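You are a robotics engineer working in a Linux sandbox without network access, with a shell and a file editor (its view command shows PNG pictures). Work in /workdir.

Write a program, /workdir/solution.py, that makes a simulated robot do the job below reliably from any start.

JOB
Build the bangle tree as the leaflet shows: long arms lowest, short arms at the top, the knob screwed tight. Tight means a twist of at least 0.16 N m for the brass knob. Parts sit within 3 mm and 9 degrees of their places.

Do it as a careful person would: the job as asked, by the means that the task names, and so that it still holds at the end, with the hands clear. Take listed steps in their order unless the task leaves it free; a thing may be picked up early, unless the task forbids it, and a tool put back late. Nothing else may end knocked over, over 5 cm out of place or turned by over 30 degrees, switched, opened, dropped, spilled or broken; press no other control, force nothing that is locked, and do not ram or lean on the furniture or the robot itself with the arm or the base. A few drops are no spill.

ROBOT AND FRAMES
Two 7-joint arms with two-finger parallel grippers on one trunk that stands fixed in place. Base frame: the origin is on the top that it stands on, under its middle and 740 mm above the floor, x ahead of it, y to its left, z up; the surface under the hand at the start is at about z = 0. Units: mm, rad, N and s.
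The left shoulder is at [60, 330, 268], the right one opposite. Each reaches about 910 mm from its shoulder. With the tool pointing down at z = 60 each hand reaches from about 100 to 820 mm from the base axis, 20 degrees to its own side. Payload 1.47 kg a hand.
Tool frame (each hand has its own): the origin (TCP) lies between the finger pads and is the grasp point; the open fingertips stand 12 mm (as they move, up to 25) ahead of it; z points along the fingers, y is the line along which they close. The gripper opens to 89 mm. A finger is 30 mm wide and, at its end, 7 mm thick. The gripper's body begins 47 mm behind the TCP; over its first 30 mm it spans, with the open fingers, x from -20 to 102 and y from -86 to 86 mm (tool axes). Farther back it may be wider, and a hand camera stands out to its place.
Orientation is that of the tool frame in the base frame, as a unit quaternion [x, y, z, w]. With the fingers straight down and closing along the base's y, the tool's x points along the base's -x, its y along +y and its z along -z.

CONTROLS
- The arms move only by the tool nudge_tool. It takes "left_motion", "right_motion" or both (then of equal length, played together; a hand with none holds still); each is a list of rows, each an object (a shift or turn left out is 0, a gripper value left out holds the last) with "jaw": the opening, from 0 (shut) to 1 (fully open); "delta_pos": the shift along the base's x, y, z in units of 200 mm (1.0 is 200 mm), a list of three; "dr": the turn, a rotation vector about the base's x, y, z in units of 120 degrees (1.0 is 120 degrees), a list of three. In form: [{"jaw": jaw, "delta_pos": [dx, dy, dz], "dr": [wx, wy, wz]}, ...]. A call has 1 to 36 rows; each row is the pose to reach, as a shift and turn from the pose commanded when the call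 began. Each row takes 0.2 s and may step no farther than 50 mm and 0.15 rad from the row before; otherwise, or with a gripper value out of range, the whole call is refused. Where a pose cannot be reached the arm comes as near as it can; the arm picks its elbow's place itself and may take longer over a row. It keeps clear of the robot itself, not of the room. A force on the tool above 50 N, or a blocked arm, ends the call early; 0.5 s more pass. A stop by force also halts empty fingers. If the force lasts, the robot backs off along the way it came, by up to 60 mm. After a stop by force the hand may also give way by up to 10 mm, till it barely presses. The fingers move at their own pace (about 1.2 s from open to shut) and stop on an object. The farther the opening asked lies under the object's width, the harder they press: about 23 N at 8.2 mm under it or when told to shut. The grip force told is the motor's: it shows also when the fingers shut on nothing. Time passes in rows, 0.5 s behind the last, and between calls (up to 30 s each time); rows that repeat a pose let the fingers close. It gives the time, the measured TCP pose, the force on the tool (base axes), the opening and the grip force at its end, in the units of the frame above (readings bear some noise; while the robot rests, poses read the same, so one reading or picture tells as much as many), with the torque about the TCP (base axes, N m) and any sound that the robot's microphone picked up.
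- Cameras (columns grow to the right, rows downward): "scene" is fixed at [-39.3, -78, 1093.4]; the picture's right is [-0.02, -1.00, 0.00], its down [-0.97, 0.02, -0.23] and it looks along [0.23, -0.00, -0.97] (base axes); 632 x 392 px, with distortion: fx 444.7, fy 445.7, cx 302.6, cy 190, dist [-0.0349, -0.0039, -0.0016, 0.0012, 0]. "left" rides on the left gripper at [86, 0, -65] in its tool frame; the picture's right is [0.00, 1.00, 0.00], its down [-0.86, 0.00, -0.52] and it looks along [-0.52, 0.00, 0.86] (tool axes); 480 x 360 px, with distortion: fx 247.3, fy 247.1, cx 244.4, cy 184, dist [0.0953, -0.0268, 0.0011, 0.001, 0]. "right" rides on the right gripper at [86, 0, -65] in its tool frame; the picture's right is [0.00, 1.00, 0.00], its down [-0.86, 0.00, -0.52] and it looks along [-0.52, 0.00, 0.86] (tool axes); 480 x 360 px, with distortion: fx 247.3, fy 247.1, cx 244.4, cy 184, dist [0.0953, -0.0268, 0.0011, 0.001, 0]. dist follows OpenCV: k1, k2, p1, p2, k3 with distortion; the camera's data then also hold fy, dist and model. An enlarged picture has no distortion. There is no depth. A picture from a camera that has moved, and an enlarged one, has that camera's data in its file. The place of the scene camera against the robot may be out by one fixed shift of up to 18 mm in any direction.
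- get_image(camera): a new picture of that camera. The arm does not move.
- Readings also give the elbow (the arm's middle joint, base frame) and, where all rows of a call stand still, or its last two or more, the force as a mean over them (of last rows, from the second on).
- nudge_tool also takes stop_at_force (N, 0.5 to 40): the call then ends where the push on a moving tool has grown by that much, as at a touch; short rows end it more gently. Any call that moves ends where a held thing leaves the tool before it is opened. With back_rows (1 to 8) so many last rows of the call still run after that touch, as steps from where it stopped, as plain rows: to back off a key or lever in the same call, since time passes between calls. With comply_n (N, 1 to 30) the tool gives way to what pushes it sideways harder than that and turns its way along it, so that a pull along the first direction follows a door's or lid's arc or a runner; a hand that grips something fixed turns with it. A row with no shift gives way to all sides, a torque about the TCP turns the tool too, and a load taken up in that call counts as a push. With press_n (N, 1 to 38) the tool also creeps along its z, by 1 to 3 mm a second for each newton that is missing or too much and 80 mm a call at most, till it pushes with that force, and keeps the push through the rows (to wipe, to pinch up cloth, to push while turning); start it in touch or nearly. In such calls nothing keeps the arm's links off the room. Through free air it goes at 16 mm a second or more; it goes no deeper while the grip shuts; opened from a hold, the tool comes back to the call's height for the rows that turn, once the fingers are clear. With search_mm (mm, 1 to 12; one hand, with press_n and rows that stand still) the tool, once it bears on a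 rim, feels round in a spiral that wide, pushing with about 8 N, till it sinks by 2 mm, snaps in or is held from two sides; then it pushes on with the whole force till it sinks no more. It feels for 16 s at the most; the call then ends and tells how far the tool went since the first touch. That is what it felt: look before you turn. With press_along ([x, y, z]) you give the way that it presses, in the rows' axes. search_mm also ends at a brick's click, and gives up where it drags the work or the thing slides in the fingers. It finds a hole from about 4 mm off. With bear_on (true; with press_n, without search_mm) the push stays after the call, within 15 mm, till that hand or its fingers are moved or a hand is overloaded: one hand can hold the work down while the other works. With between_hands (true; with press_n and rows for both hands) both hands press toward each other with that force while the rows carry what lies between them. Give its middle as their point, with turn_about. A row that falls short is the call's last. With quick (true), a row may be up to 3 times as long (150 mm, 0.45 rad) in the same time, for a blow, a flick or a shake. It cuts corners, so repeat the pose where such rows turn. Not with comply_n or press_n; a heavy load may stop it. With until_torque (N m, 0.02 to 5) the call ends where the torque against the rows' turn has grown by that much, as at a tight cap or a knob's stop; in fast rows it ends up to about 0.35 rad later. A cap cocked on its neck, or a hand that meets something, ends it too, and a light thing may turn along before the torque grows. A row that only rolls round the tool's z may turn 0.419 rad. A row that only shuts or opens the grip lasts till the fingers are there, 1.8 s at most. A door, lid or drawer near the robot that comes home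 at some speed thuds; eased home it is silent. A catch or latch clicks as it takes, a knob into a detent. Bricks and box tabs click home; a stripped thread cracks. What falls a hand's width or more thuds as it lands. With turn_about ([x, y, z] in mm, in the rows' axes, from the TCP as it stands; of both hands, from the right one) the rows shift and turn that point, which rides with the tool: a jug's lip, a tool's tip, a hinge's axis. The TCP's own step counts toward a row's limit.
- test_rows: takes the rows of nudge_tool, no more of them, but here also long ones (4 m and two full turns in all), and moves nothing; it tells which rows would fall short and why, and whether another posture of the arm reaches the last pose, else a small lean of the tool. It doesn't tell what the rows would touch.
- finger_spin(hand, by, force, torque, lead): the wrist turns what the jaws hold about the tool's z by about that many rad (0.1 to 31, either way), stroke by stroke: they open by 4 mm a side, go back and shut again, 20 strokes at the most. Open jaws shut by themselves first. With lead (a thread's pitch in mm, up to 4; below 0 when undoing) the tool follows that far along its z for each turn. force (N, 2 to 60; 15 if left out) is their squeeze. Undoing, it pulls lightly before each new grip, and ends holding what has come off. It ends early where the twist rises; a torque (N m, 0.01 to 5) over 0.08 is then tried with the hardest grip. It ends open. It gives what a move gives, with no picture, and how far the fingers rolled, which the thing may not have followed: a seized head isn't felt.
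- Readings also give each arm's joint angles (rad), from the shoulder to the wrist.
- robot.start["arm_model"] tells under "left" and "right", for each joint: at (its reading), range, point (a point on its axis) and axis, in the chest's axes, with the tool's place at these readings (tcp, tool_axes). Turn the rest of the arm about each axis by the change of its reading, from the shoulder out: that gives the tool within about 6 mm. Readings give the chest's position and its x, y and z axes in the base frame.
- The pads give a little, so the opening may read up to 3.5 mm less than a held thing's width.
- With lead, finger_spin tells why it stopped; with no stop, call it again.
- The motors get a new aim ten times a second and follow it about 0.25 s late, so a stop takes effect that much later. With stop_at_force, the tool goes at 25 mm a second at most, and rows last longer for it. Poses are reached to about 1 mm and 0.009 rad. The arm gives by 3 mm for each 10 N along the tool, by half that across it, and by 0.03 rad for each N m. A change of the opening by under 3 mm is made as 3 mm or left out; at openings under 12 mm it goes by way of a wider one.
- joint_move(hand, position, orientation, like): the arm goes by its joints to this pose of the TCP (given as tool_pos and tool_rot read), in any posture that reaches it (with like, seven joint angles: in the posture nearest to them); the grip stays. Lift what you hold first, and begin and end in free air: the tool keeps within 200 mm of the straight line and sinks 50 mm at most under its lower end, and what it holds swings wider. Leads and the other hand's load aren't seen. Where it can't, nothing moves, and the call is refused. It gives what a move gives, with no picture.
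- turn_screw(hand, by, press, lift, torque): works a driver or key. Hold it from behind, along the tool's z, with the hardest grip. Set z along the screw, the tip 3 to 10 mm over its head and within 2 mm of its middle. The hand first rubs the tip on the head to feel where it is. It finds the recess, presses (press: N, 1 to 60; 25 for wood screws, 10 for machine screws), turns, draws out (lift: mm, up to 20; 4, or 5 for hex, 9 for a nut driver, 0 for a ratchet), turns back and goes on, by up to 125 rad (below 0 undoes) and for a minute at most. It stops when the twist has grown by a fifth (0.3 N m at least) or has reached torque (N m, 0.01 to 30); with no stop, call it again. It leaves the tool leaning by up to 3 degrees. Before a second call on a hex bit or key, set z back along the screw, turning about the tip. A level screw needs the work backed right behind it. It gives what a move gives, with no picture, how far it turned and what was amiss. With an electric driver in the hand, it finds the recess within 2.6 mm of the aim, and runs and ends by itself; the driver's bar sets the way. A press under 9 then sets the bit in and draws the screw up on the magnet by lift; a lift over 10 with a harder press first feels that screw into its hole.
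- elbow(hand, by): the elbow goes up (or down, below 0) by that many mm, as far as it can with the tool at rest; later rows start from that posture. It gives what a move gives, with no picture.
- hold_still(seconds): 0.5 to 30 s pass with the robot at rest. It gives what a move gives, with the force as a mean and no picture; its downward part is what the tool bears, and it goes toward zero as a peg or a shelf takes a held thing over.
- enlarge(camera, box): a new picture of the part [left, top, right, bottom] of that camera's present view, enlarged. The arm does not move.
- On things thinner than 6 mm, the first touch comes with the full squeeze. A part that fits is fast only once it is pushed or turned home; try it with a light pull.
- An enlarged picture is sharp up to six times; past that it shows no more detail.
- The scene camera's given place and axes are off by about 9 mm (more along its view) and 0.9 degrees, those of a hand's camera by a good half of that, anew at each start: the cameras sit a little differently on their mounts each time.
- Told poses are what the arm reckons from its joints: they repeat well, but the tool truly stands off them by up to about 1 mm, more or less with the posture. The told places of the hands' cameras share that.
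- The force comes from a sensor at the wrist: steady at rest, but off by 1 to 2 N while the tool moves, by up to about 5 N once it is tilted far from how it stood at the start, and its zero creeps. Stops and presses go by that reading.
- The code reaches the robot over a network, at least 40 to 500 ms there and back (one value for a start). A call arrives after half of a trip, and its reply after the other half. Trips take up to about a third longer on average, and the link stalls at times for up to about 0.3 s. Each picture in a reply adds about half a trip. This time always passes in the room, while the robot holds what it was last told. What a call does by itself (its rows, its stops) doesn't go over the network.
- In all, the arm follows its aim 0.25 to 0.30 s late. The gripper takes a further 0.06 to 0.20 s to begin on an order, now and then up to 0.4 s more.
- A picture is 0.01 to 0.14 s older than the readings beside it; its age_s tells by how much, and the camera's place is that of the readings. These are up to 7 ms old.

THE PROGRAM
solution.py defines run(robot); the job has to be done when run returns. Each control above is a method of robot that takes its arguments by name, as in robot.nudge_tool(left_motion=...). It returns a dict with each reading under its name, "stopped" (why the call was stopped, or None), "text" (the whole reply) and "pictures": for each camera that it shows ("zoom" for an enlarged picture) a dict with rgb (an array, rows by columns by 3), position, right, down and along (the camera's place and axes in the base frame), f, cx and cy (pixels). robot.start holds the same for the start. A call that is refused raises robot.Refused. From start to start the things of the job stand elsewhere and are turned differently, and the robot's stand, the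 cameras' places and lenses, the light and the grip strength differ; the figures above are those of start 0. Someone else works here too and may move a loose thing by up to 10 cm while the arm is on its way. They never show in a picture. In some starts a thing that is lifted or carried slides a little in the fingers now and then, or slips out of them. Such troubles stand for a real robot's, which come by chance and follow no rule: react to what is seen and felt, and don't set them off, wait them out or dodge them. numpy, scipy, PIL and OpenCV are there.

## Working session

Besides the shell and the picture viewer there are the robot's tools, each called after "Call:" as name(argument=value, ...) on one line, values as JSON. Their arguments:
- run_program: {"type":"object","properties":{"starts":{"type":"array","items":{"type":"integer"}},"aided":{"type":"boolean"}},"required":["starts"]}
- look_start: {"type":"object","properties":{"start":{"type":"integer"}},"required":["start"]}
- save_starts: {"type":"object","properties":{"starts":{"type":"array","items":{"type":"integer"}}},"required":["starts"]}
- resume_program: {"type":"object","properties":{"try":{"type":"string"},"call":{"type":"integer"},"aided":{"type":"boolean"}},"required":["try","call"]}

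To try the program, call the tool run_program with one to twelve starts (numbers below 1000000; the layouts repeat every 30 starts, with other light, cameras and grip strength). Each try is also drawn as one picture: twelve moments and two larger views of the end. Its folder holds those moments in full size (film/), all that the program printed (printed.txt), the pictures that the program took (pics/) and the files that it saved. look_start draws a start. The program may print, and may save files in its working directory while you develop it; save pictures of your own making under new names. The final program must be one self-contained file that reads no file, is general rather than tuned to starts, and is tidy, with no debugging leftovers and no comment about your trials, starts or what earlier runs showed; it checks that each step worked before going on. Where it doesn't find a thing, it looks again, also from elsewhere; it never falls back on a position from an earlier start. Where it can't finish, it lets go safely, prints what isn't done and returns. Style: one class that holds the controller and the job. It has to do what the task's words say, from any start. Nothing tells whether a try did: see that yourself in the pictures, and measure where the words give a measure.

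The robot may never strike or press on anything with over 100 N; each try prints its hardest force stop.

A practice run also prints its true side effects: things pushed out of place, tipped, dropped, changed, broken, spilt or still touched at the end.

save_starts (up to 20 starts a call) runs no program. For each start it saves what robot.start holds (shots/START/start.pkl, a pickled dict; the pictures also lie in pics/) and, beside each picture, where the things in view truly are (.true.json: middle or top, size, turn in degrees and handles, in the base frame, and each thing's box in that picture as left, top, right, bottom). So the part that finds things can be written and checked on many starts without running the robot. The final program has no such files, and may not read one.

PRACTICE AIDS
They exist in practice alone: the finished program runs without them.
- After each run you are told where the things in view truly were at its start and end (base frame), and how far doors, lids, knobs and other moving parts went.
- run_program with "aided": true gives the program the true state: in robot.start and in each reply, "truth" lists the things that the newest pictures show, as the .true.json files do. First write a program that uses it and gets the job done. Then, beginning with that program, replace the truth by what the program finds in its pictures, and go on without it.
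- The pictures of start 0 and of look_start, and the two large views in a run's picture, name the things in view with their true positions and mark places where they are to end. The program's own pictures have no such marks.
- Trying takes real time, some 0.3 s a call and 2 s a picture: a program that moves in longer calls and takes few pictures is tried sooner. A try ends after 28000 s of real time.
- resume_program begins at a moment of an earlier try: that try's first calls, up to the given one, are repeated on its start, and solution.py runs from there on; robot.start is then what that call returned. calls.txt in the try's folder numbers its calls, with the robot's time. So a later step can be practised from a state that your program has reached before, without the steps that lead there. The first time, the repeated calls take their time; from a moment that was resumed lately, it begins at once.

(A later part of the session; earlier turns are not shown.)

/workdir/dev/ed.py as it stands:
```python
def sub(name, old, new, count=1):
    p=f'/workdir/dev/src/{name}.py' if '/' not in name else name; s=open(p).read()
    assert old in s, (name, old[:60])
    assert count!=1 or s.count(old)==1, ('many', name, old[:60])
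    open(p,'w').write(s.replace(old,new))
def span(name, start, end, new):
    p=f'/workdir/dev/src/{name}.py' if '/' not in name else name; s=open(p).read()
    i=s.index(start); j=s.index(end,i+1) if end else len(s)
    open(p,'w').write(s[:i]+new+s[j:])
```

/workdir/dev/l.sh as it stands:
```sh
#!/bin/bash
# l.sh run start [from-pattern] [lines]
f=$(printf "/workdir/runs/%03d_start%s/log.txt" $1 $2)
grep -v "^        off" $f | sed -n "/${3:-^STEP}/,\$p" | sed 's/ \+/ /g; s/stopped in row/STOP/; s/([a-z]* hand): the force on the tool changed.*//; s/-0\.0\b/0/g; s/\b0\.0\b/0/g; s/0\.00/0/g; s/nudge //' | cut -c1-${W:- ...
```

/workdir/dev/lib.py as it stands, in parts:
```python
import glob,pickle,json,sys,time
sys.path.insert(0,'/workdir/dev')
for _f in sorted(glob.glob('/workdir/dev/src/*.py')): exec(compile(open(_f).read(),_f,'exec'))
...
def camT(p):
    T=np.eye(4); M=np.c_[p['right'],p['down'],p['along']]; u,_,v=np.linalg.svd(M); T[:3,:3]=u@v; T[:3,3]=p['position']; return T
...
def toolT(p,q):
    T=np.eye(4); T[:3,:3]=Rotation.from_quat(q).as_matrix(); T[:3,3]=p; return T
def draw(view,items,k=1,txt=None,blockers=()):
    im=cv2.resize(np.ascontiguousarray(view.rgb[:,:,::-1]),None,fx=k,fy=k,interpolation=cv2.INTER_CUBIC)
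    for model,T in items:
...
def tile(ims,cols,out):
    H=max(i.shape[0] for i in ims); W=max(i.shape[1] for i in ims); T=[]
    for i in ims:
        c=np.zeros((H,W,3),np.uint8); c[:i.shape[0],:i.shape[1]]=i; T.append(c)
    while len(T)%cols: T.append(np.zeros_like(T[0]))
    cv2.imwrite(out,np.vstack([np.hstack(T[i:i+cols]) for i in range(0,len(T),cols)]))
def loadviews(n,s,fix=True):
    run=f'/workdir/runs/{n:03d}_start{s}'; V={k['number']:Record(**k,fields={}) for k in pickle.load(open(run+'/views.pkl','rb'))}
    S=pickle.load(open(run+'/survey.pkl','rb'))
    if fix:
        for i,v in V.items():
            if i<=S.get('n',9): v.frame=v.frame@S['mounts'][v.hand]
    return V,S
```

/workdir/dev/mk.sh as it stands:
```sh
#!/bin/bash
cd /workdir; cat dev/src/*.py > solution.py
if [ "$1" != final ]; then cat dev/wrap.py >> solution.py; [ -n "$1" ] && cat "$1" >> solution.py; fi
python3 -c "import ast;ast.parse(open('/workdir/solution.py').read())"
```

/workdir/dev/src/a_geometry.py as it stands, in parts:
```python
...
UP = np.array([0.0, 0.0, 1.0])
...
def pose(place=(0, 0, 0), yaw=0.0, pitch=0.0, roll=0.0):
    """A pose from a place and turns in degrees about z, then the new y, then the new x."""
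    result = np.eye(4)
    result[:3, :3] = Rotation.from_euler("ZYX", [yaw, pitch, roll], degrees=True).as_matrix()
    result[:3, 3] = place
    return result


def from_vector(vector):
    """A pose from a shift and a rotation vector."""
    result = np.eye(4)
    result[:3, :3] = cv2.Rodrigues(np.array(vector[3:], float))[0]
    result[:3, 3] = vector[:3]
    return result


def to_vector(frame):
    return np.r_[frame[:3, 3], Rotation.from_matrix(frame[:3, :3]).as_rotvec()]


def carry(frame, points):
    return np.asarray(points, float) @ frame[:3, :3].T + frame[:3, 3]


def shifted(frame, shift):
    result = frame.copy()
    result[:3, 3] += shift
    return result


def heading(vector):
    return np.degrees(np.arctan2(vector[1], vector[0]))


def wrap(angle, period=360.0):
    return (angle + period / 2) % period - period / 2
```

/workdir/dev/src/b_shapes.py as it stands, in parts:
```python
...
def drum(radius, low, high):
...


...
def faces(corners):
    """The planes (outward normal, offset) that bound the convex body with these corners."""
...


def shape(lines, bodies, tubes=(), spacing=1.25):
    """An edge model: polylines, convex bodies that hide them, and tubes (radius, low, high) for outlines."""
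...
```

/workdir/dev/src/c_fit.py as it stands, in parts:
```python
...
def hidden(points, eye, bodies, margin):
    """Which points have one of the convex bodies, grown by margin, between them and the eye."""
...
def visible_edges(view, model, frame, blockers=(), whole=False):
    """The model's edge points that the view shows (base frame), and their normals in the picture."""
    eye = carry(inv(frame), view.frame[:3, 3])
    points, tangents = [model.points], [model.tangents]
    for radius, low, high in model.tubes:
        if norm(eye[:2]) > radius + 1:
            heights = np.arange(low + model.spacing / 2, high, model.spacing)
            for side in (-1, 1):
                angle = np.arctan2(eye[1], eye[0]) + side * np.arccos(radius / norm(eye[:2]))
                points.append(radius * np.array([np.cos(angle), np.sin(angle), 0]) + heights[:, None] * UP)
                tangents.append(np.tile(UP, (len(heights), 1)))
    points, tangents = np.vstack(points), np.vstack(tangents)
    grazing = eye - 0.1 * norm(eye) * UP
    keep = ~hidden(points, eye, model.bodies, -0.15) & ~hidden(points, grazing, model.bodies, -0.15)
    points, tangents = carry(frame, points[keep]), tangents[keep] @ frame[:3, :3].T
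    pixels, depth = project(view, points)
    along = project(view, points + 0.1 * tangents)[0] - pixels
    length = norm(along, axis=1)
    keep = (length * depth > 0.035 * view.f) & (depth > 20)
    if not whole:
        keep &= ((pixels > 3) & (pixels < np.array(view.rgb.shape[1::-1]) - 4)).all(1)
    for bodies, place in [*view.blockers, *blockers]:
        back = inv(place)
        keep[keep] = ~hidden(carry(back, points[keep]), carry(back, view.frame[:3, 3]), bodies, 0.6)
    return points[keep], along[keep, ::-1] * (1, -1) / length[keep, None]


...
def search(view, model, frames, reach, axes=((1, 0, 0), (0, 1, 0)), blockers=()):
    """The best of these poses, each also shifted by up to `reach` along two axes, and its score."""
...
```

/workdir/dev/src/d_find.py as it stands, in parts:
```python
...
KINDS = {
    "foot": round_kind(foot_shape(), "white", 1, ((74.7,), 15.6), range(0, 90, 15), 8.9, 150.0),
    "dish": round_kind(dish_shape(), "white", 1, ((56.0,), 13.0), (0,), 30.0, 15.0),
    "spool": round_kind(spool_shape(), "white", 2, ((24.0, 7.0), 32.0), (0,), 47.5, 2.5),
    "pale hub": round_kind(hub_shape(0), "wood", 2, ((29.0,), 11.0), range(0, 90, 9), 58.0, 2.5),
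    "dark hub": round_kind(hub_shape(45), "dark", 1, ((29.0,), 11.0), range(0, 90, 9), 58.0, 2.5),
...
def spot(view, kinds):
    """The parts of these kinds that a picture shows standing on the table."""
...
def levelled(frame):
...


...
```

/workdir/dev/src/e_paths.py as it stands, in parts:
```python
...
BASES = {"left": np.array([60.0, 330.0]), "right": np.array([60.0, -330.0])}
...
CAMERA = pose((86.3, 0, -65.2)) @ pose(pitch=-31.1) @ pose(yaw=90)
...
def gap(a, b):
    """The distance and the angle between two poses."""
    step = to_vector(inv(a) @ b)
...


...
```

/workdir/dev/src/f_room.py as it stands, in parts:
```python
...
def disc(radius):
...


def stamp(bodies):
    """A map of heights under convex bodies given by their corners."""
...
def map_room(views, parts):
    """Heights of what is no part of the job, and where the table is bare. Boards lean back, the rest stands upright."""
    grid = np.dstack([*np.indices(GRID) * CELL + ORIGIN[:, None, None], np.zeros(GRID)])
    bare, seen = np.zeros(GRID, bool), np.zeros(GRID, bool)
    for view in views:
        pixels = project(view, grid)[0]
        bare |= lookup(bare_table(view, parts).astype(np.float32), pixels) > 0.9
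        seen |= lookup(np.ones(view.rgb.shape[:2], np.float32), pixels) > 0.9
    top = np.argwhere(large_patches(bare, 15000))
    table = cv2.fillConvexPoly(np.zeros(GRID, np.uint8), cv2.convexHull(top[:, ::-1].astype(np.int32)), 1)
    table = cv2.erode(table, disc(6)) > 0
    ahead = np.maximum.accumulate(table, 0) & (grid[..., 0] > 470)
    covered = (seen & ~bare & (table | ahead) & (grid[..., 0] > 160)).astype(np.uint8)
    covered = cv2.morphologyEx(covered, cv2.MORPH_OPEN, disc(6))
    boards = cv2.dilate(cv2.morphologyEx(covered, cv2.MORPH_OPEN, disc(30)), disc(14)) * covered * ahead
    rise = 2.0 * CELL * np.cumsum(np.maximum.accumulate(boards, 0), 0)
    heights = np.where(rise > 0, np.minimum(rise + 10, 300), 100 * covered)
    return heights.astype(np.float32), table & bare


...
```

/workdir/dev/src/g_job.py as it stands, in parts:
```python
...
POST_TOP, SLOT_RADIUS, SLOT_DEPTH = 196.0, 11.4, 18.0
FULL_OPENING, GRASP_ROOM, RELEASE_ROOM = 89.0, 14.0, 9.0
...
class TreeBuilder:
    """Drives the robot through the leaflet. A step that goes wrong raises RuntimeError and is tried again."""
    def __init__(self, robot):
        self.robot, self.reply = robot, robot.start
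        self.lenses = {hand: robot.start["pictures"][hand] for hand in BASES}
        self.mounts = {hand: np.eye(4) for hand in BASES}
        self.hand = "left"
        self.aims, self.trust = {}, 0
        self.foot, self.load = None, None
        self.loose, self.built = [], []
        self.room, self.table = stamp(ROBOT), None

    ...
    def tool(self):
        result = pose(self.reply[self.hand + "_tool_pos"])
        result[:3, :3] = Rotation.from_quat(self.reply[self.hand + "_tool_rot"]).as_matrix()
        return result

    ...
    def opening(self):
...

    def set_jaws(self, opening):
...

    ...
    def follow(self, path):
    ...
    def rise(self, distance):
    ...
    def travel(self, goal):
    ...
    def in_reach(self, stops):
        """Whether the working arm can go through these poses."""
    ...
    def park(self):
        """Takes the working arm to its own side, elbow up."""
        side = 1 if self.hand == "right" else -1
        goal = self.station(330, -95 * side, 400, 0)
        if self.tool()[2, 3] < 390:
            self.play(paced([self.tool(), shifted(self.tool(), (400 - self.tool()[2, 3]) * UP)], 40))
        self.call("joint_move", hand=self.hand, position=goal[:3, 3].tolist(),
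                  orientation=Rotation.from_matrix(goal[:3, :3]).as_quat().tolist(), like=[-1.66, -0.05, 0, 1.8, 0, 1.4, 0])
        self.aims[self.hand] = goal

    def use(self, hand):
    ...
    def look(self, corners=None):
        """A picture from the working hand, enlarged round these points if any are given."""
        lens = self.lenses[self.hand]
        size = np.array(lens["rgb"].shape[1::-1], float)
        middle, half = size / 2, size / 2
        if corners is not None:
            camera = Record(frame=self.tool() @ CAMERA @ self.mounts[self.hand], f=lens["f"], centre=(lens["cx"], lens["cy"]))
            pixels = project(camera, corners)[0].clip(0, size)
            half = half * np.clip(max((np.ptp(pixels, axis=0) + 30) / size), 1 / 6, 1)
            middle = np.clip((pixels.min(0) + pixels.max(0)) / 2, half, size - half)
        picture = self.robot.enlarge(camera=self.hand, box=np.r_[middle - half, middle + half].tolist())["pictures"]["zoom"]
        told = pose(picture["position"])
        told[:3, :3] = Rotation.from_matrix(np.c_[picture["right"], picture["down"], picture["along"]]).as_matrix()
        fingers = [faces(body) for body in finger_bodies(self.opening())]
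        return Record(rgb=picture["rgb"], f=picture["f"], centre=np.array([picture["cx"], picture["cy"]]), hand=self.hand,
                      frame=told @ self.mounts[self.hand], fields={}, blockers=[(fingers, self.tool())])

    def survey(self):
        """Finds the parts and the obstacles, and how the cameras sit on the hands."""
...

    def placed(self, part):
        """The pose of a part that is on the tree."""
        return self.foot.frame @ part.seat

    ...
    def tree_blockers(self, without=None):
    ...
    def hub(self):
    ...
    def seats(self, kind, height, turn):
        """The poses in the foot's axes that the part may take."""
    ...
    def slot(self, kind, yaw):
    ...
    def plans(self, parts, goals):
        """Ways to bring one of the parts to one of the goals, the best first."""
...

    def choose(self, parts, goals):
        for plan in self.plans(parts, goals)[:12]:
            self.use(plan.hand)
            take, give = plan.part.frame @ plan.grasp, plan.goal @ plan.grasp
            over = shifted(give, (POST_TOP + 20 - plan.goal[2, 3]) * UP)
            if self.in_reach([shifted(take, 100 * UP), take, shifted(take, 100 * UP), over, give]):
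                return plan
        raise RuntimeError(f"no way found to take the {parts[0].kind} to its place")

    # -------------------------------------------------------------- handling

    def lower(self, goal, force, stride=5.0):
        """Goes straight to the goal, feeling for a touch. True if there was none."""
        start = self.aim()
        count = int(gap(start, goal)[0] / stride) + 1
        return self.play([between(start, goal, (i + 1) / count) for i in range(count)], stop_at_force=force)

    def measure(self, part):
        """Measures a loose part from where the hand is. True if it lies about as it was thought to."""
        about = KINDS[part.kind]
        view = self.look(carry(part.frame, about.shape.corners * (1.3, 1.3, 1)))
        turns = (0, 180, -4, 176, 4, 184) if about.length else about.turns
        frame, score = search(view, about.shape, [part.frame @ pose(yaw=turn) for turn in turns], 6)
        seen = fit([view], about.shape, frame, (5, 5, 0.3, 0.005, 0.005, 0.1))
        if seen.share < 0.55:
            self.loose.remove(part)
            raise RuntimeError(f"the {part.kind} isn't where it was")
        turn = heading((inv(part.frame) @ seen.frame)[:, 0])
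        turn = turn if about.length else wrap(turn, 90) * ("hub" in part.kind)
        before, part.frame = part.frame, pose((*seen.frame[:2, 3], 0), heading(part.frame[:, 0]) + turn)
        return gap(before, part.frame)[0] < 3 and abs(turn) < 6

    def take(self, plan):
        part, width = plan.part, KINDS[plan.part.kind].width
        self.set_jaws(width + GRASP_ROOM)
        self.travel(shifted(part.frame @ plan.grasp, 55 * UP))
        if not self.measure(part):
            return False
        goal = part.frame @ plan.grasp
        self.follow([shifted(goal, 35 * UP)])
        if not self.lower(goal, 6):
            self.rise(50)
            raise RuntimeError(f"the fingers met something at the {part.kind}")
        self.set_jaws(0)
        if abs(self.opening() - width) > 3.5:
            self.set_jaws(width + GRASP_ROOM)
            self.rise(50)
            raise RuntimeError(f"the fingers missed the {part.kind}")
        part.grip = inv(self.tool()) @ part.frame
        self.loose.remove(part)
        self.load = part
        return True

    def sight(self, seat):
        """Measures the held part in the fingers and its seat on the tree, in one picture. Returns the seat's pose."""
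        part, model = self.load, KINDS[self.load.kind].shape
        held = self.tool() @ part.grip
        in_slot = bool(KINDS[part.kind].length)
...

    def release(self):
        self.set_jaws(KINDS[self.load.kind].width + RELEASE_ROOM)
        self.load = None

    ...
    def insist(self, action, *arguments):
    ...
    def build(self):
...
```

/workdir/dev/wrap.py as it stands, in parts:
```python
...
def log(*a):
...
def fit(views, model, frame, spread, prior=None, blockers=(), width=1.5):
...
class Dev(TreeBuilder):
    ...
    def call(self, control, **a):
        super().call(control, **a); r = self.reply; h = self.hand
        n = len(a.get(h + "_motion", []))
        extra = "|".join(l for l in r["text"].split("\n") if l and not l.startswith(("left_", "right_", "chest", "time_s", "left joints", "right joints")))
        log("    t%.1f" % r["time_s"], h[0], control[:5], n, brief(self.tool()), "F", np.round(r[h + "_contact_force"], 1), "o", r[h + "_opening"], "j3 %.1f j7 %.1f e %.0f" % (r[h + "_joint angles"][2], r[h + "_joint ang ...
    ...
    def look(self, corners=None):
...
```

Call:
run_program(starts=[0])

```text
start 0: the program ran to its end; ended at 64 s after 49 calls; force stops 0; side effects: none; picture: runs/016_start0/film.png
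truly, at the start (base frame, mm): marble foot middle [303.0, -72.0, 98.0], turned 58.0 degrees; pin dish middle [429.0, -261.0, 20.0], turned 165.0 degrees; pale hub middle [118.0, -210.0, 11.0], turned 179.0 degrees; long arm middle [454.0, -16.0, 14.0], turned -113.0 degrees; long arm middle [391.0, 71.0, 14.0], turned 3.0 degrees; long arm middle [469.0, 154.0, 14.0], turned 4.0 degrees; long arm middle [541.0, 238.0, 14.0], turned 171.0 degrees; spool middle [551.0, -411.0, 16.0], turned -8.0 degrees; dark hub middle [248.0, -384.0, 11.0], turned 7.0 degrees; medium arm middle [426.0, 267.0, 14.0], turned -115.0 degrees; medium arm middle [331.0, 296.0, 14.0], turned -159.0 degrees; medium arm middle [122.0, -5.0, 14.0], turned -1.0 degrees; medium arm middle [121.0, 60.0, 14.0], turned 18.0 degrees; spool middle [219.0, -268.0, 16.0], turned -12.0 degrees; pale hub middle [301.0, -228.0, 11.0], turned 79.0 degrees; short arm middle [226.0, 81.0, 14.0], turned -29.0 degrees
truly, at the end (base frame, mm): marble foot middle [303.0, -72.0, 98.0], turned 58.0 degrees; pin dish middle [429.0, -261.0, 20.0], turned 165.0 degrees; pale hub middle [118.0, -210.0, 11.0], turned 179.0 degrees; long arm middle [454.0, -16.0, 14.0], turned -113.0 degrees; long arm middle [391.0, 71.0, 14.0], turned 3.0 degrees; long arm middle [469.0, 154.0, 14.0], turned 4.0 degrees; long arm middle [541.0, 238.0, 14.0], turned 171.0 degrees; spool middle [551.0, -411.0, 16.0], turned -8.0 degrees; dark hub middle [248.0, -384.0, 11.0], turned 7.0 degrees; medium arm middle [426.0, 267.0, 14.0], turned -115.0 degrees; medium arm middle [331.0, 296.0, 14.0], turned -159.0 degrees; medium arm middle [122.0, -5.0, 14.0], turned -1.0 degrees; medium arm middle [121.0, 60.0, 14.0], turned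 18.0 degrees; spool middle [219.0, -268.0, 16.0], turned -12.0 degrees; pale hub middle [301.0, -228.0, 11.0], turned 79.0 degrees; short arm middle [226.0, 81.0, 14.0], turned -29.0 degrees
t 63.4 built 0
```

```bash
cd /workdir; grep chk runs/016_start0/log.txt | sed 's/-0\.00/0/g; s/0\.00/0/g'
```

```text
chk far aim>tool (-0.09 -0.21 0.11|0.06 0.09 -0.08) tool>cam (-0.82 0.57 0.04|-0.03 -0.14 0.06) settle (0 0 0|0 0 0) (0 0 0|0 0 0) tool>cam (-0.76 0.58 -0.08|-0.01 -0.13 0.05)
chk 7 aim>tool (-0.15 0.22 0.03|0.06 -0.01 -0.07) tool>cam (-0.59 0.26 -0.22|-0.04 -0.06 0.05) settle (0.06 -0.19 -0.02|-0.02 0.11 0) (0 0 0|0 0 0) tool>cam (-0.59 0.54 -0.25|-0.01 -0.14 0.06)
chk 40 aim>tool (0.47 -0.14 0.06|0.05 -0.01 -0.05) tool>cam (-0.74 0.14 -0.17|0 -0.01 0.05) settle (-0.26 -0.10 0.10|-0.02 0.11 0) (0 0 0|0 0 0) tool>cam (-0.71 0.29 -0.27|0 -0.11 0.05)
chk far aim>tool (0.42 -0.20 0.30|-0.16 -0.01 0.03) tool>cam (-0.37 0.61 -0.34|0.02 -0.08 -0.06) settle (0.14 0.07 -0.25|-0.04 -0.01 -0.10) (0 0 0|0 0 0) tool>cam (-0.49 0.45 -0.11|0.05 -0.07 0.01)
chk 7 aim>tool (0.04 0.52 -0.14|-0.08 -0.04 -0.10) tool>cam (-0.72 -0.09 0.27|-0.10 -0.07 0.07) settle (-0.28 -0.78 0.36|0 0 0) (0 0 0|0 0 0) tool>cam (-0.42 0.58 -0.32|-0.06 -0.05 0.05)
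chk 40 aim>tool (0.25 -0.11 -0.30|-0.07 -0.04 -0.09) tool>cam (-1.02 0.67 -0.21|-0.06 -0.05 0.05) settle (-0.33 0.20 0.15|-0.10 0.03 0.04) (0 0 0|0 0 0) tool>cam (-0.74 0.72 -0.30|0.05 -0.07 0.02)
chk far aim>tool (-0.25 0 -0.36|-0.22 0.07 -0.07) tool>cam (-0.67 -0.31 -0.43|0.07 0.03 0.08) settle (0.10 0 0.20|0 0 0.08) (0.10 0 -0.10|0 0 0) tool>cam (-0.80 -0.33 -0.47|0.08 0.01 0.01)
chk 7 aim>tool (0.32 0.18 0.13|-0.05 0.06 -0.06) tool>cam (-0.50 -0.55 -0.58|-0.04 0 0.07) settle (-0.30 0.10 -0.30|-0.16 0 0.08) (0 0 0|0 0 0) tool>cam (-0.32 -0.53 -0.40|0.10 -0.01 0)
chk 40 aim>tool (-0.25 -0.02 -0.06|-0.04 0.06 0.01) tool>cam (-0.71 -0.53 -0.49|-0.09 0 0.01) settle (0.80 -0.20 0|-0.16 0 0) (0 0 0|0 0 0) tool>cam (-0.51 -0.11 -0.18|0.08 0 0)
```

```bash
cd /workdir; cat > dev/t9.py <<'EOF'
from lib import *
A=[]
for s in range(30):
    d=pickle.load(open(f'shots/{s}/start.pkl','rb'))
    for h in('left','right'):
        A.append(to_vector(inv(CAMERA)@inv(toolT(d[h+'_tool_pos'],d[h+'_tool_rot']))@camT(d['pictures'][h]))*[1,1,1,57.3,57.3,57.3])
A=np.array(A); print(A.mean(0),A.std(0),np.abs(A).max(0)); print((CAMERA@from_vector(A.mean(0)/[1,1,1,57.3,57.3,57.3])))
EOF
python3 dev/t9.py
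python3 - <<'EOF'
import sys; sys.path.insert(0,'/workdir/dev')
from ed import *
sub('g_job','''        self.aims, self.trust = {}, 0
''','''        self.offsets = {hand: np.eye(4) for hand in BASES}
        self.aims, self.trust = {}, 0
''')
sub('g_job','''        result = pose(self.reply''','''        """The working tool's pose, in agreement with the told pose of its camera."""
        result = pose(self.reply''')
sub('g_job','''.as_matrix()
        return result
''','''.as_matrix()
        return result @ self.offsets[self.hand]
''')
sub('g_job','self.aims[self.hand] = goal\n','self.aims[self.hand] = goal @ self.offsets[self.hand]\n')
sub('g_job','''        lens = self.lenses[self.hand]
''','''        self.call("hold_still", seconds=0.5)
        lens = self.lenses[self.hand]
''')
sub('g_job','''        fingers = [faces(body)''','''        drift = inv(self.tool()) @ told @ inv(CAMERA)
        self.aims[self.hand], self.offsets[self.hand] = self.aim() @ drift, self.offsets[self.hand] @ drift
        fingers = [faces(body)''')
span('g_job','    def measure(','    def release(','''    def measure(self, part):
        """Measures a loose part from where the hand is. True if it lies about as it was thought to."""
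        about = KINDS[part.kind]
        view = self.look(carry(part.frame, about.shape.corners * (1.2, 1.2, 1)))
        turns = (0, 180, -4, 176, 4, 184) if about.length else about.turns
        frame, _ = search(view, about.shape, [levelled(part.frame) @ pose(yaw=turn) for turn in turns], 6)
        seen = fit([view], about.shape, frame, (5, 5, 1, 0.001, 0.001, 0.1))
        if seen.share < 0.55:
            self.loose.remove(part)
            raise RuntimeError(f"the {part.kind} isn't where it was")
        turn = heading((inv(part.frame) @ seen.frame)[:, 0])
        turn = turn if about.length else wrap(turn, 90) * ("hub" in part.kind)
        before, part.frame = part.frame, pose(seen.frame[:3, 3], heading(part.frame[:, 0]) + turn)
        return gap(before, part.frame)[0] < 4 and abs(turn) < 6

    def take(self, plan):
        part, width = plan.part, KINDS[plan.part.kind].width
        self.set_jaws(width + GRASP_ROOM)
        self.travel(shifted(part.frame @ plan.grasp, 55 * UP))
        if not self.measure(part):
            return False
        goal = levelled(part.frame) @ plan.grasp
        self.follow([shifted(goal, 35 * UP)])
        if not self.lower(goal, 6):
            self.rise(50)
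            raise RuntimeError(f"the fingers met something at the {part.kind}")
        self.set_jaws(0)
        if abs(self.opening() - width) > 3.5:
            self.set_jaws(width + GRASP_ROOM)
            self.rise(50)
            raise RuntimeError(f"the fingers missed the {part.kind}")
        part.grip = inv(self.tool()) @ part.frame
        self.loose.remove(part)
        self.load = part
        return True

    def measure_load(self, view):
        """Measures how the held part sits in the fingers."""
        part, about = self.load, KINDS[self.load.kind]
        held = self.tool() @ part.grip
        spread = (0.05, 2, 0.05, 0.002, 0.001, 0.01) if about.length else (2, 2, 1, 0.03, 0.03, 0.05)
        seen = fit([view], about.shape, held, spread, blockers=[(KINDS["foot"].shape.bodies, self.foot.frame)], width=2)
        if seen.share < 0.5:
            raise RuntimeError(f"the {part.kind} has shifted in the fingers")
        if not about.length and "hub" not in part.kind:
            seen.frame = seen.frame @ pose(yaw=-heading((inv(held) @ seen.frame)[:, 0]))
        part.grip = inv(self.tool()) @ seen.frame

    def sight(self, seat):
        """Measures the held part and its seat on the tree in one picture. Returns the tool's pose at the seat."""
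        part, model = self.load, KINDS[self.load.kind].shape
        in_slot = bool(KINDS[part.kind].length)
        target = self.placed(self.hub()) if in_slot else self.foot.frame
        target_model = KINDS[self.hub().kind if in_slot else "foot"].shape
        focus = target_model.corners if in_slot else drum(10, POST_TOP - 70, POST_TOP)
        view = self.look(np.r_[carry(self.tool() @ part.grip, model.corners), carry(target, focus)])
        self.measure_load(view)
        blockers = self.tree_blockers(self.hub() if in_slot else None) + [(model.bodies, self.tool() @ part.grip)]
        blockers += [(KINDS["foot"].shape.bodies, self.foot.frame)] * in_slot
        found = fit([view], target_model, target, (1, 1, 1, 0.001, 0.001, 0.01 if in_slot else 0.005), blockers=blockers)
        return found.frame @ inv(target) @ self.foot.frame @ seat @ inv(part.grip)

    def insert(self, seat):
        """Lowers the held part over the post or into its slot. Returns how far short of its seat it stopped."""
        part = self.load
        aim = self.foot.frame @ seat @ inv(part.grip)
        if KINDS[part.kind].length:
            depth = SLOT_DEPTH
            self.travel(shifted(aim, (depth + 26) * UP + aim[:3, 1] * 50))
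            aim = self.sight(seat)
            self.follow([shifted(aim, (depth + 20) * UP), shifted(aim, (depth + 3) * UP)])
        else:
            depth = POST_TOP - seat[2, 3]
            self.travel(shifted(aim, (depth + 12) * UP))
            for height in (depth + 7, depth + 3):
                aim = self.sight(seat)
                self.follow([shifted(aim, height * UP)])
        self.probe(aim, depth)
        for height, stride in ((max(depth - 20, 3), 1.2), (3, 5), (-1, 1)):
            if not self.lower(shifted(aim, height * UP), 4, stride):
                break
        return self.tool()[2, 3] - aim[2, 3]

    def probe(self, aim, depth):
        pass

''')
sub('/workdir/dev/wrap.py','''        n = len(a.get(h + "_motion", []))
''','''        if control == "hold_still": return
        n = len(a.get(h + "_motion", []))
''')
EOF
cat > dev/job_probe.py <<'EOF'
def probe(self, aim, depth):
    if not KINDS[self.load.kind].length: return
    seat = aim @ self.load.grip
    for dx, dy in ((0, 0), (0.7, 0), (-0.7, 0), (1.4, 0), (-1.4, 0), (2.1, 0), (-2.1, 0), (0, 0.7), (0, -0.7), (0, 1.4), (0, -1.4), (0, 2.1), (0, -2.1)):
        g = shifted(aim, seat[:3, 0] * dx + seat[:3, 1] * dy)
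        self.follow([shifted(g, (depth + 3) * UP)])
        ok = self.lower(shifted(g, (depth - 6) * UP), 3, 0.7)
        self.call("hold_still", seconds=0.5)
        log("PROBE", dx, dy, ok, "at", (self.tool()[:3, 3] - aim[:3, 3]) @ seat[:3, :3], "F", np.array(self.reply[self.hand + "_contact_force"]) @ seat[:3, :3])
        self.follow([shifted(self.aim(), (aim[2, 3] + depth + 3 - self.aim()[2, 3]) * UP)])
    self.sight(self.load.seat)
    self.follow([shifted(aim, (depth + 3) * UP)])
Dev.probe = probe
def JOB(d):
    global STEPS
    STEPS = STEPS[:4]
    d.insist = lambda a, *b: a(*b) if b[0] == "long arm" else TreeBuilder.insist(d, a, *b)
    d.build()
EOF
dev/mk.sh dev/job_probe.py
```

```text
[-0.05 -0.   -0.15 -0.05 -0.   -0.01] [0.47 0.5  0.64 0.06 0.05 0.05] [0.9  1.58 3.38 0.21 0.11 0.13]
[[  0.    -0.86  -0.52  86.38]
 [  1.     0.    -0.    -0.05]
 [  0.    -0.52   0.86 -65.33]
 [  0.     0.     0.     1.  ]]
```

Call:
run_program(starts=[0])

```text
start 0: the program ran to its end; ended at 154 s after 124 calls; force stops 0; side effects: none; picture: runs/017_start0/film.png
truly, at the start (base frame, mm): marble foot middle [303.0, -72.0, 98.0], turned 58.0 degrees; pin dish middle [429.0, -261.0, 20.0], turned 165.0 degrees; pale hub middle [118.0, -210.0, 11.0], turned 179.0 degrees; long arm middle [454.0, -16.0, 14.0], turned -113.0 degrees; long arm middle [391.0, 71.0, 14.0], turned 3.0 degrees; long arm middle [469.0, 154.0, 14.0], turned 4.0 degrees; long arm middle [541.0, 238.0, 14.0], turned 171.0 degrees; spool middle [551.0, -411.0, 16.0], turned -8.0 degrees; dark hub middle [248.0, -384.0, 11.0], turned 7.0 degrees; medium arm middle [426.0, 267.0, 14.0], turned -115.0 degrees; medium arm middle [331.0, 296.0, 14.0], turned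 -159.0 degrees; medium arm middle [122.0, -5.0, 14.0], turned -1.0 degrees; medium arm middle [121.0, 60.0, 14.0], turned 18.0 degrees; spool middle [219.0, -268.0, 16.0], turned -12.0 degrees; pale hub middle [301.0, -228.0, 11.0], turned 79.0 degrees; short arm middle [226.0, 81.0, 14.0], turned -29.0 degrees
truly, at the end (base frame, mm): marble foot middle [303.0, -72.0, 98.0], turned 58.0 degrees; pin dish middle [429.0, -261.0, 20.0], turned 165.0 degrees; pale hub middle [118.0, -210.0, 11.0], turned 179.0 degrees; long arm middle [454.0, -16.0, 14.0], turned -113.0 degrees; long arm middle [391.0, 71.0, 14.0], turned 3.0 degrees; long arm middle [469.0, 154.0, 14.0], turned 4.0 degrees; long arm middle [541.0, 238.0, 14.0], turned 171.0 degrees; spool middle [551.0, -411.0, 16.0], turned -8.0 degrees; dark hub middle [248.0, -384.0, 11.0], turned 7.0 degrees; medium arm middle [426.0, 267.0, 14.0], turned -115.0 degrees; medium arm middle [331.0, 296.0, 14.0], turned -159.0 degrees; medium arm middle [122.0, -5.0, 14.0], turned -1.0 degrees; medium arm middle [121.0, 60.0, 14.0], turned 18.0 degrees; spool middle [219.0, -268.0, 16.0], turned -12.0 degrees; pale hub middle [301.0, -228.0, 11.0], turned 79.0 degrees; short arm middle [226.0, 81.0, 14.0], turned -29.0 degrees
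{}
Setback: no way found to take the dish to its place
Setback: no way found to take the dish to its place
Setback: no way found to take the dish to its place
Setback: no way found to take the dish to its place
Setback: no way found to take the dish to its place
RuntimeError: too many setbacks
t 153.4 built 0
```

```bash
cd /workdir; dev/l.sh 17 0 "^STEP" 400 | grep -E "STEP|PROBE|fit|REC|plan|Error"
```

```text
STEP ('dish', 16, 0) t 122.3
RECOVER RuntimeError: no way found to take the dish to its place
STEP ('dish', 16, 0) t 131.8
RECOVER RuntimeError: no way found to take the dish to its place
STEP ('dish', 16, 0) t 137.0
RECOVER RuntimeError: no way found to take the dish to its place
STEP ('dish', 16, 0) t 142.7
RECOVER RuntimeError: no way found to take the dish to its place
STEP ('dish', 16, 0) t 148.2
RECOVER RuntimeError: no way found to take the dish to its place
 raise RuntimeError("too many setbacks")
RuntimeError: too many setbacks
```

```bash
cd /workdir; dev/l.sh 17 0 "^survey" 400 | sed -n '1p;21,32p'; tail -30 runs/017_start0/calls.txt | cut -c1-200 | head -8
```

```text
survey cpu 77 {'left': array([ 0.81, -1.75, -11.65, 0.24, -0.43, -0.24]), 'right': array([-4.12, 3.4 , -7.17, 0.43, -0.58, 0.3 ])}
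 short arm [236.7 200.8 0|38.3 0 0] 1.01
 t119.5 r 7 [312.1 -109.1 258.9|99.7 -31.2 -179.7] F [ 0.2 -0.1 0. ] o 13.5 j3 0.4 j7 -1.8 e 525 
 fit [14, 15] ['foot'] share 0.99 n 215 (-0.24 0.08 0|-0.01 0.10 0.77) [302.8 -73.5 0|57.7 0.1 0]
STEP ('dish', 16, 0) t 122.3
 t125.4 r 6 [313.3 -107.1 399.8|99.7 -31.0 -180.0] F [ 0. 0.3 -0.8] o 13.5 j3 0.3 j7 -1.6 e 530 
 t128.2 r joint 0 [30.2 -658.7 400.8|-95.3 0.2 -179.8] F [-0.4 0.1 -0.2] o 13.5 j3 0 j7 0 e 554 
 not in reach ['[294.8 -86.3 59.0|-122.3 40.0 180.0]']
 not in reach ['[291.7 -83.8 59.0|-137.3 40.0 180.0]']
 not in reach ['[298.3 -88.0 59.0|-107.3 40.0 180.0]']
 not in reach ['[317.5 -70.2 59.0|12.7 40.0 180.0]']
 not in reach ['[294.8 -86.3 59.0|-122.3 40.0 -180.0]']
 not in reach ['[289.5 -80.6 59.0|-152.3 40.0 -180.0]']
95 142.7 s joint_move
96 143.0 s test_rows
97 144.5 s joint_move
98 144.7 s test_rows
99 145.0 s test_rows
100 145.2 s test_rows
101 145.4 s test_rows
102 145.7 s test_rows
```

```bash
cd /workdir; cat >> dev/lib.py <<'EOF'
def offline(n,s):
    S=pickle.load(open(f'/workdir/runs/{n:03d}_start{s}/survey.pkl','rb'))
    b=TreeBuilder(Record(start={'pictures':{'left':None,'right':None}})); b.hand='right'
    b.room=S['room'].astype(np.float32); b.table=S['table']; P=[Record(kind=k,frame=f) for k,f in S['parts']]; b.foot=P[0]; b.loose=P[1:]
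    return b
def showmap(H,table,parts):
    im=cv2.applyColorMap((np.sqrt(H/300).clip(0,1)*255).astype(np.uint8),cv2.COLORMAP_JET); im[H==0]=90; im[(table>0)&(H==0)]=255
    S=stamp([carry(p.frame,c) for p in parts for c in KINDS[p.kind].shape.pieces]); im[S>0]=(0,0,0)
    return np.ascontiguousarray(im[::-1,::-1][60:500,150:950])
EOF
cat > dev/t9.py <<'EOF'
from lib import *
ims=[]
for n in(15,17):
    b=offline(n,0); ims.append(showmap(b.room,b.table,[b.foot]+b.loose))
    P=b.plans([p for p in b.loose if p.kind=='dish'],[b.foot.frame@s for s in b.seats('dish',16,0)])
    print([(p.hand,round(p.cost,1)) for p in P[:8]],[round(p.cost,1) for p in P if p.hand=='right'][:3])
tile(ims,2,'pics/a.png')
EOF
python3 dev/t9.py
```

```text
[('right', np.float64(2.1)), ('right', np.float64(2.1)), ('right', np.float64(2.2)), ('right', np.float64(2.2)), ('right', np.float64(2.2)), ('right', np.float64(2.2)), ('right', np.float64(2.2)), ('right', np.float64(2.2))] [np.float64(2.1), np.float64(2.1), np.float64(2.2)]
[('left', np.float64(4.4)), ('left', np.float64(4.5)), ('left', np.float64(4.5)), ('left', np.float64(4.6)), ('left', np.float64(4.6)), ('left', np.float64(4.7)), ('left', np.float64(4.7)), ('left', np.float64(4.7))] [np.float64(4.8), np.float64(4.8), np.float64(4.9)]
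```

View /workdir/pics/a.png

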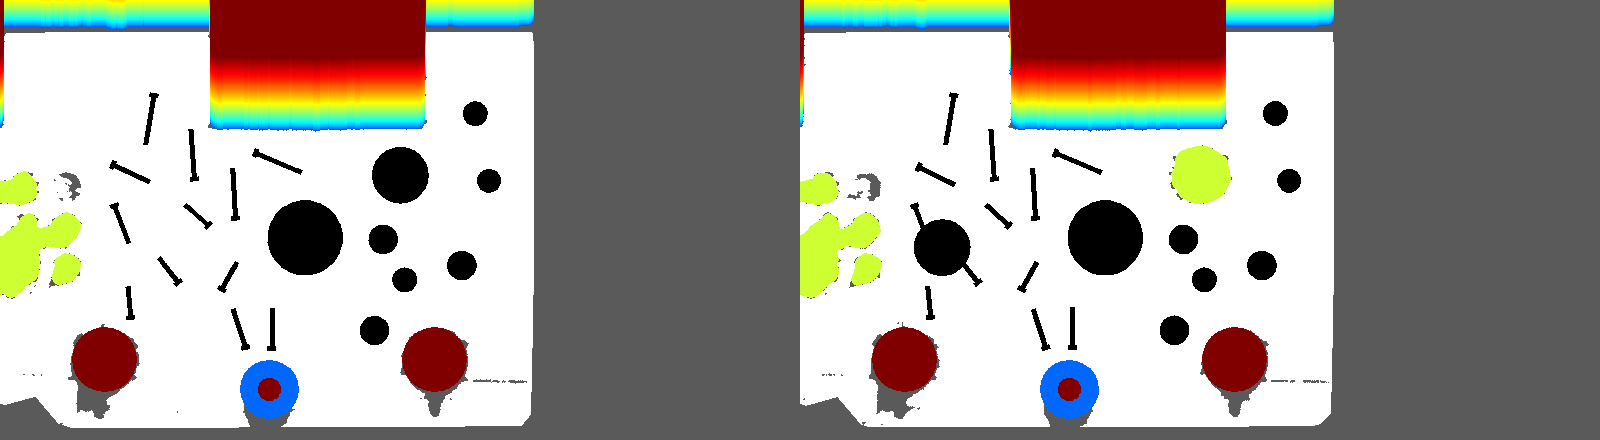

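```bash
cd /workdir; grep -A20 "^survey" runs/017_start0/log.txt | grep dish; cat > dev/t9.py <<'EOF'
from lib import *
V,S=loadviews(17,0,False); ims=[]
for i in range(1,14):
    for p in spot(V[i],['dish']):
        print(i,p.frame[:2,3],round(p.merit,2))
        if norm(p.frame[:2,3]-(429,-261))>40: ims.append(draw(V[i],[(KINDS['dish'].shape,p.frame)]))
if ims: tile(ims,3,'pics/a.png')
EOF
python3 dev/t9.py
```

```text
   dish [283.7 254.7 0.0|-0.0 0.0 0.0] 6.41
2 [ 423.36 -263.51] 0.6
2 [ 81.11 327.  ] 0.29
3 [ 426.1  -268.98] 0.62
5 [ 436.36 -255.76] 0.71
6 [ 423.87 -256.71] 0.65
6 [283.71 254.66] 6.41
7 [ 413.78 -267.71] 0.54
8 [ 429.99 -270.06] 0.78
9 [ 420.03 -266.07] 0.57
11 [ 430.82 -269.14] 0.76
12 [ 436.87 -257.07] 0.66
13 [ 437.13 -263.16] 0.67
```

```bash
cd /workdir; python3 - <<'EOF'
import sys; sys.path.insert(0,'/workdir/dev')
from ed import *
sub('c_fit','''    if not whole:
        keep &= ((pixels > 3) & (pixels < np.array(view.rgb.shape[1::-1]) - 4)).all(1)
    for bodies, place in [*view.blockers, *blockers]:
        back = inv(place)
        keep[keep] = ~hidden(carry(back, points[keep]), carry(back, view.frame[:3, 3]), bodies, 0.6)
''','''    if not whole:
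        keep &= ((pixels > 3) & (pixels < np.array(view.rgb.shape[1::-1]) - 4)).all(1)
        for bodies, place in [*view.blockers, *blockers]:
            back = inv(place)
            keep[keep] = ~hidden(carry(back, points[keep]), carry(back, view.frame[:3, 3]), bodies, 0.6)
''')
sub('f_room','''    heights = np.where(rise > 0,''','''    groups = cv2.connectedComponents(cv2.dilate(covered * (rise == 0), disc(14)))[1] * covered * (rise == 0)
    for group in np.unique(groups)[1:]:
        rows, columns = np.nonzero(groups == group)
        covered[rows.min():rows.max() + 1, columns.min():columns.max() + 1] = 1
    heights = np.where(rise > 0,''')
sub('f_room','''and where the table is bare. Boards lean back, the rest stands upright."""''','''and where the table is bare.

    Boards lean back; the rest stands upright, and is boxed in by groups since some of it has the table's colour.
    """''')
span('g_job','    def choose(','    # -------------------------------------------------------------- handling','''    def choose(self, parts, goals):
        """The best plan that the arms can carry out."""
        failed = []
        for plan in self.plans(parts, goals):
            take, give = plan.part.frame @ plan.grasp, plan.goal @ plan.grasp
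            if any(hand == plan.hand and far < 15 and angle < 0.3 for hand, bad in failed
                   for far, angle in (gap(bad, take), gap(bad, give))):
                continue
            self.use(plan.hand)
            over = shifted(take, 100 * UP)
            if not self.in_reach([over, take]):
                failed.append((plan.hand, take))
            elif not self.in_reach([over, take, over, shifted(give, (POST_TOP + 20 - plan.goal[2, 3]) * UP), give]):
                failed.append((plan.hand, give))
            else:
                return plan
            if len(failed) > 15:
                break
        raise RuntimeError(f"no way found to take the {parts[0].kind} to its place")

''')
EOF
dev/mk.sh dev/job_probe.py
```

```text
(no output)
```

Call:
run_program(starts=[0])

```text
start 0: the program ran to its end; ended at 334 s after 189 calls; force stops 0; side effects: none; picture: runs/018_start0/film.png
truly, at the start (base frame, mm): marble foot middle [303.0, -72.0, 98.0], turned 58.0 degrees; pin dish middle [429.0, -261.0, 20.0], turned 165.0 degrees; pale hub middle [118.0, -210.0, 11.0], turned 179.0 degrees; long arm middle [454.0, -16.0, 14.0], turned -113.0 degrees; long arm middle [391.0, 71.0, 14.0], turned 3.0 degrees; long arm middle [469.0, 154.0, 14.0], turned 4.0 degrees; long arm middle [541.0, 238.0, 14.0], turned 171.0 degrees; spool middle [551.0, -411.0, 16.0], turned -8.0 degrees; dark hub middle [248.0, -384.0, 11.0], turned 7.0 degrees; medium arm middle [426.0, 267.0, 14.0], turned -115.0 degrees; medium arm middle [331.0, 296.0, 14.0], turned -159.0 degrees; medium arm middle [122.0, -5.0, 14.0], turned -1.0 degrees; medium arm middle [121.0, 60.0, 14.0], turned 18.0 degrees; spool middle [219.0, -268.0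, 16.0], turned -12.0 degrees; pale hub middle [301.0, -228.0, 11.0], turned 79.0 degrees; short arm middle [226.0, 81.0, 14.0], turned -29.0 degrees
truly, at the end (base frame, mm): marble foot middle [303.0, -72.0, 98.0], turned 58.0 degrees; pin dish middle [303.0, -72.0, 36.0], turned 162.0 degrees; pale hub middle [118.0, -210.0, 11.0], turned 179.0 degrees; long arm middle [454.0, -16.0, 14.0], turned -113.0 degrees; long arm middle [356.0, -106.0, 71.0], turned -32.0 degrees; long arm middle [540.0, 134.0, 14.0], turned -4.0 degrees; long arm middle [541.0, 238.0, 14.0], turned 171.0 degrees; spool middle [551.0, -411.0, 16.0], turned -8.0 degrees; medium arm middle [426.0, 267.0, 14.0], turned -115.0 degrees; medium arm middle [331.0, 296.0, 14.0], turned -159.0 degrees; medium arm middle [122.0, -5.0, 14.0], turned -1.0 degrees; medium arm middle [121.0, 60.0, 14.0], turned 18.0 degrees; pale hub middle [302.0, -73.0, 68.0], turned 58.0 degrees; short arm middle [226.0, 81.0, 14.0], turned -29.0 degrees; short arm middle [348.0, 144.0, 14.0], turned 48.0 degrees; short arm middle [237.0, 201.0, 14.0], turned 38.0 degrees
{}
ValueError: The truth value of an array with more than one element is ambiguous. Use a.any() or a.all()
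t 333.9 built 3
```

```bash
cd /workdir; dev/l.sh 18 0 "^STEP" 400 | grep -E "STEP|PROBE|fit|REC|plan|Error"
```

```text
STEP ('dish', 16, 0) t 122.9
 plan dish right cost 2.1 take [432.2 -247.1 43.0|75.0 40.0 180.0] give [307.4 -58.9 59.0|72.7 40.0 180.0] cpu 1.1
 fit [16] ['dish'] share 0.93 n 391 (0.11 1.14 1.04|0.04 0.02 -0) [428.9 -262.5 1.0|0 0 0]
 fit [17] ['dish'] share 0.90 n 224 (1.13 0.09 -0.06|-0.07 -0.02 -0) [304.8 -71.9 208.0|-2.2 0.2 -0.2]
 fit [17] ['foot'] share 0.97 n 154 (-0.01 0.26 -0|0.01 0 0.28) [302.7 -73.2 0|58.0 0 0]
 fit [18] ['dish'] share 0.88 n 220 (-0.02 -0.04 -0.01|-0.03 0 0) [303.6 -72.1 202.9|-2.2 0.2 -0.2]
 fit [18] ['foot'] share 0.93 n 139 (-0.53 0.12 0|0.03 0 0.22) [302.5 -73.7 0|57.9 0 0]
 fit [19, 20] ['foot'] share 0.97 n 221 (-0.65 -0.24 -0.06|0.03 0.08 0.07) [302.8 -73.0 -0.1|57.8 0.1 0]
 fit [19] ['dish'] share 1.00 n 328 (0.77 0.64 -0.04|0.36 0.11 0) [303.5 -72.4 16.0|-2.2 0.1 0.4]
STEP ('pale hub', 56, 0) t 168.1
 plan pale hub right cost 1.4 take [312.7 -230.3 28.2|-10.9 40.0 180.0] give [313.9 -80.1 84.2|-32.2 40.0 180.0] cpu 0.8
 fit [21] ['pale hub'] share 0.86 n 463 (0.19 -1.75 1.18|-0.02 0.03 -0.02) [300.0 -228.4 1.2|79.1 0 0]
 fit [22] ['pale hub'] share 0.93 n 152 (0.16 0.28 -0.18|-0.07 -0.01 0.03) [303.2 -73.4 207.4|58.0 -0.2 -0.4]
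 fit [22] ['foot'] share 0.81 n 185 (-0.27 1.57 0.25|-0.02 -0.01 0.16) [301.3 -72.4 0.2|57.9 0 0]
 fit [23] ['pale hub'] share 0.93 n 153 (0.04 -0.03 0.02|0.05 -0.02 -0.07) [301.5 -72.4 202.6|58.0 0 0.1]
 fit [23] ['foot'] share 0.88 n 181 (-0.58 1.35 -0.44|-0.01 0.01 0.19) [301.3 -72.8 -0.4|57.9 0 0]
 fit [24, 25] ['foot'] share 0.91 n 219 (-0.09 -0.31 -0.07|-0.11 0.03 0.03) [302.0 -73.3 -0.1|57.8 0 -0.1]
 fit [24] ['pale hub'] share 0.88 n 271 (-0.02 0.31 -0.29|-0.04 -0 0.10) [301.7 -73.1 55.7|57.9 0 0]
STEP ('long arm', 60, 0) t 211.8
 plan long arm right cost 1.1 take [399.7 71.1 29.9|3.2 12.0 180.0] give [363.1 -111.6 89.9|-32.1 12.0 180.0] cpu 1.4
 fit [26] ['long arm'] share 0.95 n 290 (-0.39 0.08 -0.15|0.02 -0.05 0.20) [389.3 70.2 -0.2|3.4 -0.1 0]
 fit [27] ['long arm'] share 0.72 n 77 (-0.03 -0.69 0.05|-0.09 0.04 -0.12) [328.5 -149.3 104.3|-32.1 -0.3 -0.2]
 fit [27] ['pale hub'] share 0.95 n 346 (-0.02 0.56 0.52|0.03 0.02 0.06) [301.2 -72.9 56.5|57.9 0 0]
PROBE 0 0 True at [ 0.19 0.54 12.61] F [ 0.2 0.24 -0.4 ]
PROBE 0.7 0 True at [ 0.48 0.26 12.21] F [ 0.02 -0.22 -0.1 ]
PROBE -0.7 0 True at [-0.46 0.26 12.21] F [ 0.05 -0.08 -0. ]
PROBE 1.4 0 False at [ 1.45 0.03 17.61] F [ 0.11 -0.17 0.2 ]
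PROBE -1.4 0 False at [-1.11 -0.03 16.81] F [2.44 0.82 1.6 ]
PROBE 2.1 0 False at [ 1.99 0.49 17.51] F [-0.32 -0.44 0.4 ]
PROBE -2.1 0 False at [-2.22 -0.14 17.61] F [-0.08 -0.05 -0. ]
PROBE 0 0.7 True at [ 0.34 0.87 12.01] F [-0.13 0.39 -0.2 ]
PROBE 0 -0.7 True at [-0.07 -0.56 11.61] F [ 0.36 -0.01 -0.2 ]
PROBE 0 1.4 False at [ 0.11 1.79 17.51] F [ 0.16 -0.25 0.4 ]
PROBE 0 -1.4 True at [ 0.16 -1.48 12.21] F [0.31 0.07 0. ]
PROBE 0 2.1 False at [ 0.37 2.31 17.41] F [0.22 0.02 0.8 ]
PROBE 0 -2.1 False at [-0.46 -1.63 17.41] F [ 0. 0. -0.2]
 fit [28] ['long arm'] share 0.79 n 85 (-0.02 -0.01 0.04|-0.12 0.03 0.07) [353.2 -107.7 81.4|-32.1 -0.1 0.1]
 fit [28] ['pale hub'] share 1.00 n 13 (-0.12 0.46 0.69|-0 -0 -0) [301.3 -73.0 56.7|57.9 0 0]
 fit [29, 30] ['foot'] share 0.93 n 199 (0.14 -0.12 -0.07|-0.12 0.01 0.18) [302.2 -73.2 -0.1|58.0 0 -0.1]
 fit [29] ['pale hub'] share 0.88 n 234 (-0.01 -0.45 -0.15|0.06 -0.02 -0.34) [302.3 -73.3 55.9|57.7 0 0.1]
 fit [29] ['long arm'] share 0.90 n 205 (0.22 -0.22 0.05|0.15 0.01 -0.38) [355.4 -106.6 60.0|-32.3 0 0.2]
STEP ('long arm', 60, 0) t 326.9
 plan long arm right cost 2.5 take [493.5 155.5 27.2|4.0 0 180.0] give [349.0 0.6 87.2|57.7 0 180.0] cpu 0.5
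 fit [31] ['long arm'] share 0.06 n 17 (0.15 -0 0.23|0 0 -0.61) [466.2 157.3 0.2|-0.6 0 0]
 log("STEP", step, "t", self.reply["time_s"]); return super().add(*step)
 elif self.take(plan):
ValueError: The truth value of an array with more than one element is ambiguous. Use a.any() or a.all()
```

```bash
cd /workdir; python3 - <<'EOF'
import sys; sys.path.insert(0,'/workdir/dev')
from ed import *
sub('g_job','self.loose.remove(part)','self.forget(part)',2)
sub('g_job','''    def placed(self, part):''','''    def forget(self, part):
        self.loose = [other for other in self.loose if other is not part]

    def placed(self, part):''')
sub('g_job','''        self.probe(aim, depth)
''','')
sub('g_job','''    def probe(self, aim, depth):
        pass

''','')
EOF
dev/mk.sh
```

```text
(no output)
```

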